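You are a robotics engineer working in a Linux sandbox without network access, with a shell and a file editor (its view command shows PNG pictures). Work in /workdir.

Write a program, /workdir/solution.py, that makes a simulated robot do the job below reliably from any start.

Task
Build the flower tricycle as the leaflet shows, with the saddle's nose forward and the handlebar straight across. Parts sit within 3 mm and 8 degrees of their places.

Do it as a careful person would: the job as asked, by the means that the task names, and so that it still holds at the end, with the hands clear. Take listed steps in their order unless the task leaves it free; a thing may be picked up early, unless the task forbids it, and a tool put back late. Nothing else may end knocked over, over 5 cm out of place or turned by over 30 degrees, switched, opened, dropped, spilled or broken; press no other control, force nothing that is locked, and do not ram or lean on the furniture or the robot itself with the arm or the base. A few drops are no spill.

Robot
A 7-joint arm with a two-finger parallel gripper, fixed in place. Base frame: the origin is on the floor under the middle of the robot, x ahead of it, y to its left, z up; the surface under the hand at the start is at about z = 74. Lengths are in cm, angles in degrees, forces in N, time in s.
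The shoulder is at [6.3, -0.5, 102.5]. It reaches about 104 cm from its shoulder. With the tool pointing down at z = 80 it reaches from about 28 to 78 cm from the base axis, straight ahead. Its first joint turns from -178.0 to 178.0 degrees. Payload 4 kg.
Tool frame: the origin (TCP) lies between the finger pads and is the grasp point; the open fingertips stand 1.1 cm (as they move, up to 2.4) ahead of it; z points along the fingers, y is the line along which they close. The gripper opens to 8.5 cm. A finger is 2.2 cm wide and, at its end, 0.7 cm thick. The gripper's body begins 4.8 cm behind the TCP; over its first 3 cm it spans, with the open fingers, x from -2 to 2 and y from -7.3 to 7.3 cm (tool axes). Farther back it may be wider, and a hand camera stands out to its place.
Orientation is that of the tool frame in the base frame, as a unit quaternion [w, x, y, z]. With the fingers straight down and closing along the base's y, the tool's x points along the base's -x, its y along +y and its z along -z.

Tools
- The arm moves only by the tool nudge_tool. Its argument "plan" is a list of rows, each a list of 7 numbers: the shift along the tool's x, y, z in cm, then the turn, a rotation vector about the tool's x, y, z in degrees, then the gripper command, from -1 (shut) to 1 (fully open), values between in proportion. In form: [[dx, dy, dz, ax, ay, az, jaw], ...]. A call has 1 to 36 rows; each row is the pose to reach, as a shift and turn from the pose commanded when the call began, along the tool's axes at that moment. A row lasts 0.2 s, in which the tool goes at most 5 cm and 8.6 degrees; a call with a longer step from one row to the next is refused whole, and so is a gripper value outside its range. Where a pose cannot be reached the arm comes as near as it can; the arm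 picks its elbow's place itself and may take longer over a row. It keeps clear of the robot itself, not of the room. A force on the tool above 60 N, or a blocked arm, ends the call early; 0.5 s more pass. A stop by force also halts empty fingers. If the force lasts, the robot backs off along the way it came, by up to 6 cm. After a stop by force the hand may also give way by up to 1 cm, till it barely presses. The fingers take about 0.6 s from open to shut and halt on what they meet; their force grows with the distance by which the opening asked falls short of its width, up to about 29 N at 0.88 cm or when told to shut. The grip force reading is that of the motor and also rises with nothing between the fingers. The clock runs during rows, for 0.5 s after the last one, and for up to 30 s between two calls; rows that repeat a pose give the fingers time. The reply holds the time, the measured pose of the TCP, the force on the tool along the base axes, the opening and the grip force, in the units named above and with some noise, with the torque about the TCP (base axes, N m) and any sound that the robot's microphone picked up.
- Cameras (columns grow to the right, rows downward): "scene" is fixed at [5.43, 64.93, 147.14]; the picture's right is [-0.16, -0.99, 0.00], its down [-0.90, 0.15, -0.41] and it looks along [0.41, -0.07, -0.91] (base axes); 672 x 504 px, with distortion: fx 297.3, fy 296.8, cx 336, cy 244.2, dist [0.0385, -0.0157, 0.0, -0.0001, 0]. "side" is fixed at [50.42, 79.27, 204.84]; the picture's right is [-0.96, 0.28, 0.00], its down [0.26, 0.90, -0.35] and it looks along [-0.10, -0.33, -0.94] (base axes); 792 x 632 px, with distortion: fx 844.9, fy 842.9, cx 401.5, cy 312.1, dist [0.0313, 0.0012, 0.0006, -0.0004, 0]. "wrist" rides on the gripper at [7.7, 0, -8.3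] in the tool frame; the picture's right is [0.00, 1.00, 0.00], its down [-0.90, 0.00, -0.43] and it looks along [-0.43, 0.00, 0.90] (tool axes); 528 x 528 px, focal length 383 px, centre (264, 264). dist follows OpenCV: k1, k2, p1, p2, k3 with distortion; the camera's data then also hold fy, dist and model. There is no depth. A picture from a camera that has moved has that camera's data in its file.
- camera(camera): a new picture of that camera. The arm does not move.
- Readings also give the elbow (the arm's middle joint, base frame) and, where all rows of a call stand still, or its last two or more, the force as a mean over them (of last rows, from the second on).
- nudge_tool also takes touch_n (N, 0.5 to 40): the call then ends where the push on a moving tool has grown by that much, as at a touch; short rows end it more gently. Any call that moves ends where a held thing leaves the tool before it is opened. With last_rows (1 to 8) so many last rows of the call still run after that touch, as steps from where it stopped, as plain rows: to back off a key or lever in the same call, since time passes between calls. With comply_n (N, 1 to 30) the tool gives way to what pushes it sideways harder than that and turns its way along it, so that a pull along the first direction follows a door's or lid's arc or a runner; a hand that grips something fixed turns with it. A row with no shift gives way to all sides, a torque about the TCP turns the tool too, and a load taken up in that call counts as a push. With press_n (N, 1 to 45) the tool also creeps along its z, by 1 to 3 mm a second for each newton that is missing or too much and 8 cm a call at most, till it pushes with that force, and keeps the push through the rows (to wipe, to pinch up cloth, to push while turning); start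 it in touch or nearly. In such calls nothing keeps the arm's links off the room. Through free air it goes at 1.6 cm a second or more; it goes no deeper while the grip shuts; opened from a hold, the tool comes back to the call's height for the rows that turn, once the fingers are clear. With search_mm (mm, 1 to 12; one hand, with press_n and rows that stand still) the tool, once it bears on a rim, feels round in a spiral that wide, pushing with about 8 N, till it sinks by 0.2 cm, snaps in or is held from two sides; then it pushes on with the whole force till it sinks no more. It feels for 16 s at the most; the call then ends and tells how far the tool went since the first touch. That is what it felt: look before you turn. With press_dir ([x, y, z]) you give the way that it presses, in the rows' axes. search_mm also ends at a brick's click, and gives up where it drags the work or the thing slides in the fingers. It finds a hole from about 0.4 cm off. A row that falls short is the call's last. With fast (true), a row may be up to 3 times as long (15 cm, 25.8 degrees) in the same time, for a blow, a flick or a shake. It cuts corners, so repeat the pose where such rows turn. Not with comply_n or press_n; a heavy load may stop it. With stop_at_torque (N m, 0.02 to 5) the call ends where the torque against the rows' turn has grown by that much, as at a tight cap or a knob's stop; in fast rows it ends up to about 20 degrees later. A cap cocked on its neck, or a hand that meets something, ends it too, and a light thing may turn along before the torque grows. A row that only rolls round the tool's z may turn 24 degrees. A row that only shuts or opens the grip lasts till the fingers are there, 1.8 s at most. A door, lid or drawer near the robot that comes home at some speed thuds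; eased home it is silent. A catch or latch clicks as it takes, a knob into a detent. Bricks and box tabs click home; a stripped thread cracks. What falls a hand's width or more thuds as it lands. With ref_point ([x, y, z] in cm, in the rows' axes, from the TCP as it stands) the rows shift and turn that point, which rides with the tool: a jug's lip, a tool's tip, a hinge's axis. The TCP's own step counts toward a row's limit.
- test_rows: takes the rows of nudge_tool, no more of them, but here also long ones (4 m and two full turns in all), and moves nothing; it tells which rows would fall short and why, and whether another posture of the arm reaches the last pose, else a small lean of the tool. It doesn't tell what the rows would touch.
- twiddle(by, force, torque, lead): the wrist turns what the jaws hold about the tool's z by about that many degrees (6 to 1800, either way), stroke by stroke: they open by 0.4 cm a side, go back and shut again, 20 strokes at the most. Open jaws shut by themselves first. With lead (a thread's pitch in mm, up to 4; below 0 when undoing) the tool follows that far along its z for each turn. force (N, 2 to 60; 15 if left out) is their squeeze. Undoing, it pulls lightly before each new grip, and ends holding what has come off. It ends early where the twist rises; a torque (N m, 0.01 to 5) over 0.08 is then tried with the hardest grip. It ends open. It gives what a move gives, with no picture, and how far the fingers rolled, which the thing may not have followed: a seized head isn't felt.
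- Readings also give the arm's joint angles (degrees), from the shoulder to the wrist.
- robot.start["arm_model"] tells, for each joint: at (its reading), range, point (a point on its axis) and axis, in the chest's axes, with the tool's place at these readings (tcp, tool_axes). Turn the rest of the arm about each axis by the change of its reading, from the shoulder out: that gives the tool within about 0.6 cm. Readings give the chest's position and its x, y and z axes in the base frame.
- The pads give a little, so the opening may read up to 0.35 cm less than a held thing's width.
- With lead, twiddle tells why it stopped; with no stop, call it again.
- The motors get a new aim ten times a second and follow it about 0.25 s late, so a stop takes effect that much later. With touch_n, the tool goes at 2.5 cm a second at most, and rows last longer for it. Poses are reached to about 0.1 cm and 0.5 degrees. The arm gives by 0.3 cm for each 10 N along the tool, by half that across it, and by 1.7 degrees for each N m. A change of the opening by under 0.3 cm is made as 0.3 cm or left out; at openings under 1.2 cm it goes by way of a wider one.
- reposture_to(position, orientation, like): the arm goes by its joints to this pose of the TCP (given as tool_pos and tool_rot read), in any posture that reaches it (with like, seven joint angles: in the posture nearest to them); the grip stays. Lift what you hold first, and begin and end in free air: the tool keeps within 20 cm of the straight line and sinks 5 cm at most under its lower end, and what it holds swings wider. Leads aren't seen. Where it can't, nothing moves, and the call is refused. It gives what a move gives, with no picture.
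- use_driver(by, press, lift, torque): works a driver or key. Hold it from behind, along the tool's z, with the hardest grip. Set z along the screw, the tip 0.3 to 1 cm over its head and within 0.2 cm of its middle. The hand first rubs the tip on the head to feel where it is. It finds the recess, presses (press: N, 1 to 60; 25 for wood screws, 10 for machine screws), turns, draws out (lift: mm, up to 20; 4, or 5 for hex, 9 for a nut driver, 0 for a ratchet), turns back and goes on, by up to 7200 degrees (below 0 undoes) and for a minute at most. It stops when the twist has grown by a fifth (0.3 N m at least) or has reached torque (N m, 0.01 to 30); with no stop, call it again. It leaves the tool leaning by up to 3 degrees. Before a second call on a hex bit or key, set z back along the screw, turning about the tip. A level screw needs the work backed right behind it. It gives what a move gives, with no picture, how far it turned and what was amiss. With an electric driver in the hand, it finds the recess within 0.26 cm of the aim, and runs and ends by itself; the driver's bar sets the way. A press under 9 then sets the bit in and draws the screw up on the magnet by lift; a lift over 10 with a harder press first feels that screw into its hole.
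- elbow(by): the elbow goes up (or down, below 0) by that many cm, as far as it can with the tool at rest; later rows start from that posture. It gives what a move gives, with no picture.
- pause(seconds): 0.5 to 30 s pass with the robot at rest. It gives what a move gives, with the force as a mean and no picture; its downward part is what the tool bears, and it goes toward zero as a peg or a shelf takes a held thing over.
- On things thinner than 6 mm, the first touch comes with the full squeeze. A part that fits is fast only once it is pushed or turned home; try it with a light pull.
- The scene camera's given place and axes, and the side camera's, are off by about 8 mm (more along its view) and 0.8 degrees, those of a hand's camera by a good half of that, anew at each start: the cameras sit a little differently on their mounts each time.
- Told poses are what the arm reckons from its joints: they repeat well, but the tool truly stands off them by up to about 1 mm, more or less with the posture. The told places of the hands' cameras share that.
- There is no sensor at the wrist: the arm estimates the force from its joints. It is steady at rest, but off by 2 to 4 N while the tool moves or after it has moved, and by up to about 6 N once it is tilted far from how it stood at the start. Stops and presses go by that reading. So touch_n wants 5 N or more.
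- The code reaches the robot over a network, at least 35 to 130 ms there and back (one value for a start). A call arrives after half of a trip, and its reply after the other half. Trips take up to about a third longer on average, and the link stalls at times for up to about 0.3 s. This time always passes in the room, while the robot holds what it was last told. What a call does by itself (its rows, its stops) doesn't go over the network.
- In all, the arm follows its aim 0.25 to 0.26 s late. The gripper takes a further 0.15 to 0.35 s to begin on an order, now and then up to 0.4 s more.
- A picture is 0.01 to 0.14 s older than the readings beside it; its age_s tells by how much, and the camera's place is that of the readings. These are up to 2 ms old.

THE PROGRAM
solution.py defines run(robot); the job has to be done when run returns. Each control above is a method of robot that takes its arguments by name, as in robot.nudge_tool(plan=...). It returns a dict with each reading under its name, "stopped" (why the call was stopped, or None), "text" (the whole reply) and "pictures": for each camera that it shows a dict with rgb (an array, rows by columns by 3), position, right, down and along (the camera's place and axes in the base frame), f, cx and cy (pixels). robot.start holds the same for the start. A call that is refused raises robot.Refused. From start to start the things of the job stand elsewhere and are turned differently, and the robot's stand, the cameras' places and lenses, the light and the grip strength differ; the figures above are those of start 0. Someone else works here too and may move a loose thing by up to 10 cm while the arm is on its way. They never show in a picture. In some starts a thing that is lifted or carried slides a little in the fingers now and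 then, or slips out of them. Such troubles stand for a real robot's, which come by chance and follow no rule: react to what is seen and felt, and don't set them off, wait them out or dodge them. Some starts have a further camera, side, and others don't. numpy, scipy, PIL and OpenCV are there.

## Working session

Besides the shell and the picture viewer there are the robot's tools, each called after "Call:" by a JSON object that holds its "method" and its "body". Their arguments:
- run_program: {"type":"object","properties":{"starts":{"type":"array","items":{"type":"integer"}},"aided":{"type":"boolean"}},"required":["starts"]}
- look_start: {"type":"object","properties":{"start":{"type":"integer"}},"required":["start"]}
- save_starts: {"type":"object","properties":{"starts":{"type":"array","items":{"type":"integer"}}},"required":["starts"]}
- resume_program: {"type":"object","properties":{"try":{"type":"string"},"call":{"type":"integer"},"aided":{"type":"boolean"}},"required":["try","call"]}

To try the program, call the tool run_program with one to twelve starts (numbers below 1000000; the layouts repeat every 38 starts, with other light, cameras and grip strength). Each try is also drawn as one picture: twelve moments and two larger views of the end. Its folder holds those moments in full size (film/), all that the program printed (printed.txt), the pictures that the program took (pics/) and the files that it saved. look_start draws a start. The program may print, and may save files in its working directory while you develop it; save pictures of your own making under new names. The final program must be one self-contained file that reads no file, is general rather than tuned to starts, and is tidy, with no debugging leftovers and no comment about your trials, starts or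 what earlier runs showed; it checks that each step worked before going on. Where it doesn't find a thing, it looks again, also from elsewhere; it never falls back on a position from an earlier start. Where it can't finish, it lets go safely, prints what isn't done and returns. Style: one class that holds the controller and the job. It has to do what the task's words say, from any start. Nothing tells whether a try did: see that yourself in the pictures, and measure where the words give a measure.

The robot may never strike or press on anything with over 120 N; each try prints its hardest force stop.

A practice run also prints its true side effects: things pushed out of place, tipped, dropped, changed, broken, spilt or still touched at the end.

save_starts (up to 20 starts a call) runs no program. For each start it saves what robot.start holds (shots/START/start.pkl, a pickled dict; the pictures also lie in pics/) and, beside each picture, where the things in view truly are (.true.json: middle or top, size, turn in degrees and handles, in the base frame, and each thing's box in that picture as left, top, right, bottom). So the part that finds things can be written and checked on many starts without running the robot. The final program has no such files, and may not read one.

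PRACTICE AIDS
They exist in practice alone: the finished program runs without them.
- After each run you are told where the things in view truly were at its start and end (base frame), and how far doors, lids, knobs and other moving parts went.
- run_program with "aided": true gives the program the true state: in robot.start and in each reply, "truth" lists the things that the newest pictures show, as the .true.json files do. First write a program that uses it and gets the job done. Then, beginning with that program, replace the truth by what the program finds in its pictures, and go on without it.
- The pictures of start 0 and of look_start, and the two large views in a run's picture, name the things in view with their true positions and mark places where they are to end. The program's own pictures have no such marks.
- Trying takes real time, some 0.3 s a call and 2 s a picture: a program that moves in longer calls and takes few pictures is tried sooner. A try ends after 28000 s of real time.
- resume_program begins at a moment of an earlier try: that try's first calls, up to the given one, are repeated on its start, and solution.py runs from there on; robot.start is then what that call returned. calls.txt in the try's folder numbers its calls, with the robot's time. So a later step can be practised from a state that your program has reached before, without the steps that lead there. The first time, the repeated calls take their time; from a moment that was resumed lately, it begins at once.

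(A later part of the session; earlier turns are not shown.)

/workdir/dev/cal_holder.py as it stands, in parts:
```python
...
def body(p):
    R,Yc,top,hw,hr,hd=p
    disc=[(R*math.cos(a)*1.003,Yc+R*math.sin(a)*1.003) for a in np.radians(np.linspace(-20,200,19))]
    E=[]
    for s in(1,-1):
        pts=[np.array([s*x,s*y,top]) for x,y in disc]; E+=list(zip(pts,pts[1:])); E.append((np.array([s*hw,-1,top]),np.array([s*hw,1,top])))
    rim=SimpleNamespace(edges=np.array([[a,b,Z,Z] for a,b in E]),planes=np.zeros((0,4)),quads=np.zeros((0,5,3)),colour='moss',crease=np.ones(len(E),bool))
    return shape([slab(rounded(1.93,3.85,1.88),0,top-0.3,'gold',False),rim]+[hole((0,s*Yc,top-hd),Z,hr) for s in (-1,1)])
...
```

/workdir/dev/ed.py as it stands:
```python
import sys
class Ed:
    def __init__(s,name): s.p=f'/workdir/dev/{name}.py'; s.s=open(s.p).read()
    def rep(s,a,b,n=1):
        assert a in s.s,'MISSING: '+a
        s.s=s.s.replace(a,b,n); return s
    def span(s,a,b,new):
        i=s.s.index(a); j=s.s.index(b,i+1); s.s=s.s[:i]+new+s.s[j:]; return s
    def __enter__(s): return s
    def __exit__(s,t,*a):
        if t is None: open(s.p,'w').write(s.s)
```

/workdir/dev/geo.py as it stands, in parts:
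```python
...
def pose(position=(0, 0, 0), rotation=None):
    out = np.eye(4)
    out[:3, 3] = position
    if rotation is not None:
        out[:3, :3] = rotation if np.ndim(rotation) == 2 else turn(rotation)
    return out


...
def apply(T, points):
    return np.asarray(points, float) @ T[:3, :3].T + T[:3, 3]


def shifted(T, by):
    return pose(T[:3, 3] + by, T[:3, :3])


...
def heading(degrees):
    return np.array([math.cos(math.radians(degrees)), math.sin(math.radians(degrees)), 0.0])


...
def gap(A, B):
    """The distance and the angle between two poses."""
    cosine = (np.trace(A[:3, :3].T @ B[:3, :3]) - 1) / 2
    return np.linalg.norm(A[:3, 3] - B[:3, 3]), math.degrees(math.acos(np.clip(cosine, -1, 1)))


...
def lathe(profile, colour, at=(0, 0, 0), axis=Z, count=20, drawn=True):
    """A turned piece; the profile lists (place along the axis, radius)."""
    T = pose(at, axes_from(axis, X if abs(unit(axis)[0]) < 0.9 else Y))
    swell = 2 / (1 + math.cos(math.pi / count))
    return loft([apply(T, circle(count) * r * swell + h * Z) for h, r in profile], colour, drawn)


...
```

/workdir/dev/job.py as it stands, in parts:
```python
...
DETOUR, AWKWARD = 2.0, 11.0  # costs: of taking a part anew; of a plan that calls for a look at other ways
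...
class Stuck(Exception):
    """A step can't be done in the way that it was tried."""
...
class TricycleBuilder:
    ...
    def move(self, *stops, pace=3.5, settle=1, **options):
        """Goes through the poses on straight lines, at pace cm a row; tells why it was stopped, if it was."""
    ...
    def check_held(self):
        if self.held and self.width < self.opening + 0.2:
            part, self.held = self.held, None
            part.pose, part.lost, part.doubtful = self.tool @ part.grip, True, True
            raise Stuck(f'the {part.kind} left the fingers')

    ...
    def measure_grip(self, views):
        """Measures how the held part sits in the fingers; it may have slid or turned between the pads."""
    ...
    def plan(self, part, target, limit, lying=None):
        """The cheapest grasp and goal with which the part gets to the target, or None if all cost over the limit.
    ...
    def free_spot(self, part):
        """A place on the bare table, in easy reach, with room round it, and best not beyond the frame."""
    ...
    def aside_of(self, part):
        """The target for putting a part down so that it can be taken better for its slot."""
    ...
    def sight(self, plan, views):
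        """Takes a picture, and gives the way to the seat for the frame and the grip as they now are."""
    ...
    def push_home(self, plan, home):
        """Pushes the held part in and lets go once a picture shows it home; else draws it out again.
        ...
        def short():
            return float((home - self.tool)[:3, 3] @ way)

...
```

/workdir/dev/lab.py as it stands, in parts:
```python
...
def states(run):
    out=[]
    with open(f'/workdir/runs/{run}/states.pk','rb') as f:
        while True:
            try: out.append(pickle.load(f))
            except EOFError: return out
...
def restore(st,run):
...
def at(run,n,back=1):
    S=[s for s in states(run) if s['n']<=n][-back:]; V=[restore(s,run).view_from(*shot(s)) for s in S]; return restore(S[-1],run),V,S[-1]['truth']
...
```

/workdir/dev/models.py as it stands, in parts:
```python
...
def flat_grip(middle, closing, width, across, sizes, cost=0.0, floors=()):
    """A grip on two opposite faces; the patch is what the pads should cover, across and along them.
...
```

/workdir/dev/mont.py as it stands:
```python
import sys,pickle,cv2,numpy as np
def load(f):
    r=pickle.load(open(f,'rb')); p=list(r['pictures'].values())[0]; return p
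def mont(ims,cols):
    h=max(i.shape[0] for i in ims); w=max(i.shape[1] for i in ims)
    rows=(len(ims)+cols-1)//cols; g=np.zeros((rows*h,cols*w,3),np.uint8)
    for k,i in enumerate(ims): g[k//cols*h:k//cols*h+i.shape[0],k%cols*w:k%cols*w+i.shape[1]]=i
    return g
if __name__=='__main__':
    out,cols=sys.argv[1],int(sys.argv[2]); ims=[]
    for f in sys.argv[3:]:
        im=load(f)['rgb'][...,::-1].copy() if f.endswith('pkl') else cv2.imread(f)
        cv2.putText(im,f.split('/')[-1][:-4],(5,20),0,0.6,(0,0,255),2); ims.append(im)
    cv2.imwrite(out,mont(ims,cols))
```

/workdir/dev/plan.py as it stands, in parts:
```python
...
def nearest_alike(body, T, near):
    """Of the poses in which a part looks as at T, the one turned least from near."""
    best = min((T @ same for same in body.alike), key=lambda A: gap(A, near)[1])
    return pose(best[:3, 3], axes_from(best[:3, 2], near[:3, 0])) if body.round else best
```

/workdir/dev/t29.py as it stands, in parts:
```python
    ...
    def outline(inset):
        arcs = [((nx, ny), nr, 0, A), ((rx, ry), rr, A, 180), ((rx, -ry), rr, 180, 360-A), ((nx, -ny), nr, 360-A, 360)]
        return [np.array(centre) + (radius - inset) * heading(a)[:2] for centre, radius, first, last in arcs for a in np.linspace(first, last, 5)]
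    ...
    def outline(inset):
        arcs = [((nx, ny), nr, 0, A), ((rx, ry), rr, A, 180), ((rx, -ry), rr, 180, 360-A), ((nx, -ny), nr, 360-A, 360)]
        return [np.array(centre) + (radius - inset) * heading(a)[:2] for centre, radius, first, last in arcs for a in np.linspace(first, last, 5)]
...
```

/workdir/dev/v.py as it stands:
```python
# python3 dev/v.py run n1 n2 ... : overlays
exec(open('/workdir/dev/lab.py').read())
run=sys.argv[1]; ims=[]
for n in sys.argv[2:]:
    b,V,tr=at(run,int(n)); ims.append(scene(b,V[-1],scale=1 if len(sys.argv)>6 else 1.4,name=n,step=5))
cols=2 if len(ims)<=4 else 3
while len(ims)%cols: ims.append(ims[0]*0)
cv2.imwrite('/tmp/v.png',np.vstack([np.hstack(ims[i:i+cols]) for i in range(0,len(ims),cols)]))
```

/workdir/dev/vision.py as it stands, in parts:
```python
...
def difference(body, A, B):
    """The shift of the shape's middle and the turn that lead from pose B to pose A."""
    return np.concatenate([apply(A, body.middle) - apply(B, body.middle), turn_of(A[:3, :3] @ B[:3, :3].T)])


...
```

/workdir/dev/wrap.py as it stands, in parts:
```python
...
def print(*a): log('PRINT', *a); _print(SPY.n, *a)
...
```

```bash
cd /workdir/dev; export OMP_NUM_THREADS=1 OPENBLAS_NUM_THREADS=1; python3 - <<'E'
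from ed import Ed
with Ed('models') as e:
    e.span("        arcs = [((1.9, 0.28)","        return [np.array(centre)","""        arcs = [((1.84, 0.24), 0.36, 0, 71.5), ((-1.14, 0.72), 0.845, 71.5, 180),
                ((-1.14, -0.72), 0.845, 180, 288.5), ((1.84, -0.24), 0.36, 288.5, 360)]
""")
    e.rep("""    seat = [[(*p, z) for p in outline(inset)] for z, inset in [(0.65, 0.16), (0.81, 0), (1.62, 0), (1.76, 0.13)]]""","""    levels = [(0.6, 0.27), (0.67, 0.085), (0.83, 0), (1.49, 0), (1.675, 0.085), (1.76, 0.27)]
    seat = [[(*p, z) for p in outline(inset)] for z, inset in levels]""")
    e.rep("lathe([(0, 0.605), (0.65, 0.605)], 'gold')","lathe([(0, 0.605), (0.6, 0.605)], 'gold')")
    e.rep("flat_grip((0.09, 0, 1.2), X, 4.15,","flat_grip((0.105, 0, 1.2), X, 4.17,")
E
cd ..; cat > /tmp/a.py <<'E'
exec(open('/workdir/dev/lab.py').read())
for run,n in (('025_start65',354),('025_start68',369),('023_start59',372),('025_start72',353)):
    b,V,tr=at(run,n); p=b.held; g=p.grip; c=[t['centre'] for t in tr if 'saddle' in t['name']][0]
    e0=apply(V[-1].tool@g,p.body.middle)-c; b.measure_grip(V); print(run,n,e0,apply(V[-1].tool@p.grip,p.body.middle)-c,difference(p.body,p.grip,g))
run='025_start65'; S=states(run); st=[s for s in S if s['held'] is not None and s['things'][s['held']]['kind']=='holder'][0]
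b=restore(st,run); p=b.held; b.held=None; b.tried=p; slot=b.steps[6]
b.tool=pose(heading(20)*55); p.pose=b.tool; spot=b.free_spot(p); print(spot)
for yaw in range(0,360,30):
    p.pose=pose(spot,Z*yaw)@p.body.rests[1].pose; a=b.aside_of(p); pl=b.plan(p,a,50); print(yaw,round(pl.cost),pl.goal[2,:3].round(2),pl.goal[:2,3].round(),end=' | ')
E
python3 /tmp/a.py; grep -h "nud 3 .* w [34]\.[0-9]* [12][0-9]" runs/025*/log.txt | awk '{print $(NF-1)}' | sort | uniq -c | tr '\n' ' '
```

```text
025_start65 354 [ 0.127 -0.098  0.155] [-0.049  0.073 -0.17 ] [-0.241  0.019  0.328  0.343  0.303 -2.301]
025_start68 369 [0.053 0.012 0.018] [ 0.091 -0.045  0.023] [ 0.011 -0.067 -0.006 -0.615 -0.682 -2.324]
023_start59 372 [-0.082  0.091  0.14 ] [-0.059  0.034  0.16 ] [ 0.001  0.062 -0.019 -0.268 -0.193  0.014]
025_start72 353 [ 0.216 -0.298  0.023] [ 0.026 -0.048 -0.005] [ 0.065 -0.003  0.308 -1.713 -1.988  1.018]
[63.649 -6.69  73.979]
0 16 [0. 0. 1.] [64. -7.] | 30 13 [0. 0. 1.] [64. -7.] | 60 10 [0. 0. 1.] [64. -7.] | 90 10 [0. 0. 1.] [64. -7.] | 120 12 [0. 0. 1.] [64. -7.] | 150 20 [0. 0. 1.] [64. -7.] | 180 29 [1. 0. 0.] [64. -7.] | 210 15 [0. 0. 1.] [64. -7.] | 240 15 [0. 0. 1.] [64. -7.] | 270 17 [0. 0. 1.] [64. -7.] | 300 13 [0. 0. 1.] [64. -7.] | 330 14 [0. 0. 1.] [64. -7.] |       1 3.12       2 3.13       2 3.31       1 3.35       3 3.36       2 3.37       1 3.39       4 3.4       2 3.44       2 3.45       4 4.0       1 4.03       1 4.04       1 4.31       2 4.32 
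```

```bash
cd /workdir/dev; export OMP_NUM_THREADS=1 OPENBLAS_NUM_THREADS=1; python3 - <<'E'
from ed import Ed
with Ed('job') as e:
    e.span("    def feel_for(self, home, slot):","    def push_home(self, plan, home):",'''    def touch_down(self, spot, slot):
        """Lifts the held peg over the mouth of an upright seat and lowers it at a spot; tells whether it sank."""
        above = shifted(spot, Z * (slot.stroke + 0.4))
        self.move(shifted(self.aim, Z * (above - self.aim)[2, 3]), above, pace=0.5)
        self.move(shifted(spot, -0.25 * Z), pace=0.3, touch_n=7)
        self.check_held()
        return self.tool[2, 3] - spot[2, 3] < slot.stroke - 0.7

    def feel_for(self, home, slot):
        """Touches down on a spiral of spots round the mouth of an upright seat; tells whether the peg went in.

        A peg also sinks beside a thin tube, but only the hole has a rim just beyond it."""
        spacing, on_tube = 0.09 if slot.kind == 'pin' else 0.15, self.held.kind in ('saddle', 'handlebar')
        for k in range(1, 13):
            out = heading(137.5 * k + 50 * slot.misses)
            spot = shifted(home, out * spacing * math.sqrt(k))
            if self.touch_down(spot, slot):
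                if on_tube and self.touch_down(shifted(spot, 0.35 * out), slot):
                    home = shifted(home, -0.45 * out)
                elif not on_tube or self.touch_down(spot, slot):
                    return True
        return False

''')
    e.span("        try:\n            for left in [slot.stroke - 1.7]","        except Stuck:\n            if self.held:\n                slot.part = None",'''        try:
            found, leeway = True, 0.6
            for left in [slot.stroke - 1.7] * (level and short() > 3) + [0] * (2 - level):
                self.move(shifted(home, way * ((0.05 if level else 0.25) - left) + aside * bool(left)), pace=0.3, touch_n=8)
                if slot.misses and not level and short() > slot.stroke - 0.4:
                    found, leeway = self.feel_for(home, slot), 1.0
                self.check_held()
                home = self.sight(plan, [])[-1]
                if not found or short() < 0.2 + (leeway > 0.6) or short() > left + 0.6:
                    break
            if not found or short() > (2.0 if level else 0.45) or gap(shifted(self.tool, way * short()), home)[0] > leeway:
                slot.misses, part.misses = slot.misses + 1, part.misses + 1
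                raise Stuck(f'the {part.kind} did not go in')
''')
    e.rep("costs += [0.6 * onward.cost if onward else 2 * AWKWARD] * len(body.alike)","unchanged = gap(nearest_alike(body, T, part.pose), part.pose)[1] < 45\n                costs += [0.6 * onward.cost if onward else (2 + unchanged) * AWKWARD] * len(body.alike)")
E
sed -n '/def push_home/,/def reseat/p' job.py
```

```text
    def push_home(self, plan, home):
        """Pushes the held part in and lets go once a picture shows it home; else draws it out again.

        A level push can shove the frame along without being felt, so it is checked on the way. What jams near the
        end of one is let go, so that it settles in its holes and can be taken anew."""
        part, slot = self.held, plan.target.slot
        way, level, slot.part, slot.checked = self.seat_of(slot).way, not slot.upright, part, False
        aside = turn(way * 137 * slot.misses) @ Z * 0.12 * (level and slot.misses > 1)

        def short():
            return float((home - self.tool)[:3, 3] @ way)

        try:
            found, leeway = True, 0.6
            for left in [slot.stroke - 1.7] * (level and short() > 3) + [0] * (2 - level):
                self.move(shifted(home, way * ((0.05 if level else 0.25) - left) + aside * bool(left)), pace=0.3, touch_n=8)
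                if slot.misses and not level and short() > slot.stroke - 0.4:
                    found, leeway = self.feel_for(home, slot), 1.0
                self.check_held()
                home = self.sight(plan, [])[-1]
                if not found or short() < 0.2 + (leeway > 0.6) or short() > left + 0.6:
                    break
            if not found or short() > (2.0 if level else 0.45) or gap(shifted(self.tool, way * short()), home)[0] > leeway:
                slot.misses, part.misses = slot.misses + 1, part.misses + 1
                raise Stuck(f'the {part.kind} did not go in')
        except Stuck:
            if self.held:
                slot.part = None
                self.move(shifted(self.aim, -way * max(slot.stroke + 0.8 + level - short(), 0.5)), pace=0.8)
            raise
        self.let_go()
        self.inspect([slot], [self.look()])

    def reseat(self, slot):
```

```bash
cd /workdir/dev; export OMP_NUM_THREADS=1 OPENBLAS_NUM_THREADS=1; python3 - <<'E'
from ed import Ed
with Ed('job') as e:
    e.rep("            found, leeway = True, 0.6\n","            leeway = 0.6\n")
    e.rep('''                if slot.misses and not level and short() > slot.stroke - 0.4:
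                    found, leeway = self.feel_for(home, slot), 1.0
''','''                blocked = slot.misses and not level and short() > slot.stroke - 0.4
                if blocked:
                    leeway = 1.0 if self.feel_for(home, slot) else 0.0
''')
    e.rep("if not found or short() < 0.2 + (leeway > 0.6) or short() > left + 0.6:","if blocked or not 0.2 < short() < left + 0.6:")
    e.rep("if not found or short() > (2.0","if short() > (2.0")
E
cd ..; sh dev/S 025_start67 536 170 | head -30; grep GLANCE runs/025*/log.txt; rm -f /tmp/v.png; grep PICTURE runs/025_start67/log.txt | awk '$1>478 && $1<492 || $1>575 && $1<595{print $1}' | tr '\n' ' '; python3 dev/v.py 025_start67 483 485 585 587
```

```text
541 nud 14 {'touch_n': 9} [46.49,26.89,78.49] e[-0.83,0.85,0.21] F[-1.5,0.9,4.9] w 0.0 19.6 stopped in row 12: TOUCH
551 EXAMINED handlebar [52.63,25.6,76.14] err [-0.01,-0.05,0.14] tilt 90/90 settled True cpu 1
551 PLAN NONE
557 EXAMINED handlebar [52.64,25.61,76.15] err [0.0,-0.05,0.15] tilt 90/90 settled True cpu 1
557 PLAN NONE
557 SHOVE handlebar
572 EXAMINED handlebar [52.58,26.08,76.15] err [0.07,-0.1,0.15] tilt 90/90 settled True cpu 2
572 PLAN NONE
578 EXAMINED handlebar [52.5,26.16,76.16] err [0.0,-0.04,0.16] tilt 90/90 settled True cpu 1
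578 PLAN NONE
578 SHOVE handlebar
594 EXAMINED handlebar LOST settled True cpu 2
594 PLAN NONE
594 PRINT handlebar: no handlebar was found
602 EXAMINED handlebar LOST settled True cpu 1
602 PLAN NONE
602 PRINT handlebar: no handlebar was found
602 PRINT Not done: handlebar
602 END cpu 616
runs/025_start68/log.txt:210 429 GLANCE MOVED rack
runs/025_start68/log.txt:366 736 GLANCE MOVED rack
runs/025_start72/log.txt:133 284 GLANCE MOVED rack
479 481 483 485 487 489 491 576 578 590 592 594 
```

View /tmp/v.png

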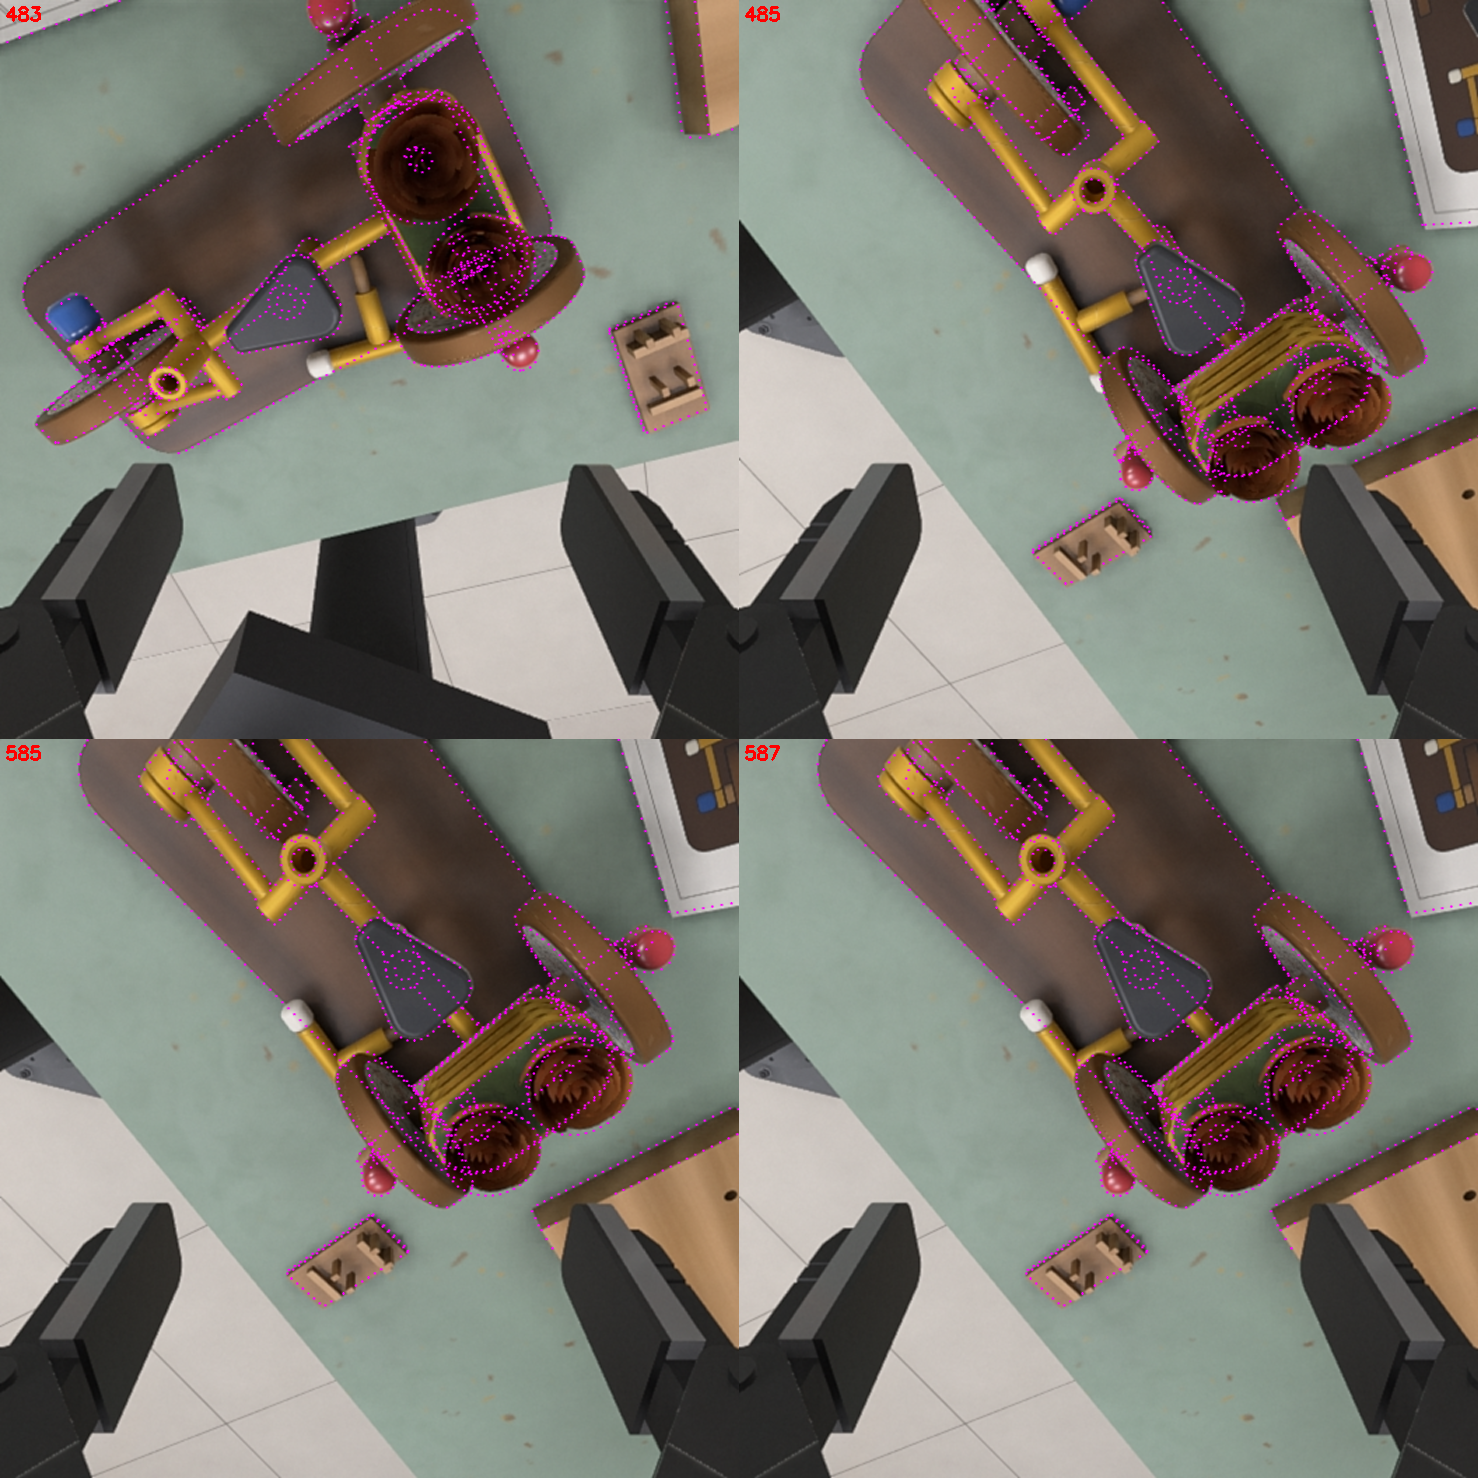

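```bash
cd /workdir; ls; ls dev; wc -l dev/{geo,kin,models,palette,vision,plan,job,wrap}.py; ls runs | tail -12
```

```text
data
dev
pics
runs
shots
solution.py
start0
L
S
base.py
base2.py
boot.py
cal.py
cal_axle.py
cal_fing.py
cal_fing2.py
cal_frame.py
cal_holder.py
cal_parts.py
cal_strip.py
cal_strip2.py
e1.py
e2.py
ed.py
geo.py
geo_old.py
job.py
kin.py
lab.py
label.py
label2.py
make.sh
mkframes.py
mkgrips.py
models.py
mont.py
palette.py
plan.py
resume.py
t1.py
t10.py
t11.py
t12.py
t13.py
t14.py
t15.py
t16.py
t17.py
t18.py
t19.py
t2.py
t20.py
t21.py
t22.py
t23.py
t24.py
t25.py
t26.py
t27.py
t28.py
t29.py
t3.py
t30.py
t4.py
t5.py
t6.py
t7.py
t8.py
t8b.py
t9.py
train.py
v.py
vision.py
wrap.py
wrap_r.py
z.py
   216 dev/geo.py
   121 dev/kin.py
   248 dev/models.py
    25 dev/palette.py
   315 dev/vision.py
   148 dev/plan.py
  1132 dev/job.py
   100 dev/wrap.py
  2305 total
024_start54
024_start58
024_start62
024_start63
024_start64
024_start65
025_start63
025_start65
025_start67
025_start68
025_start70
025_start72
```

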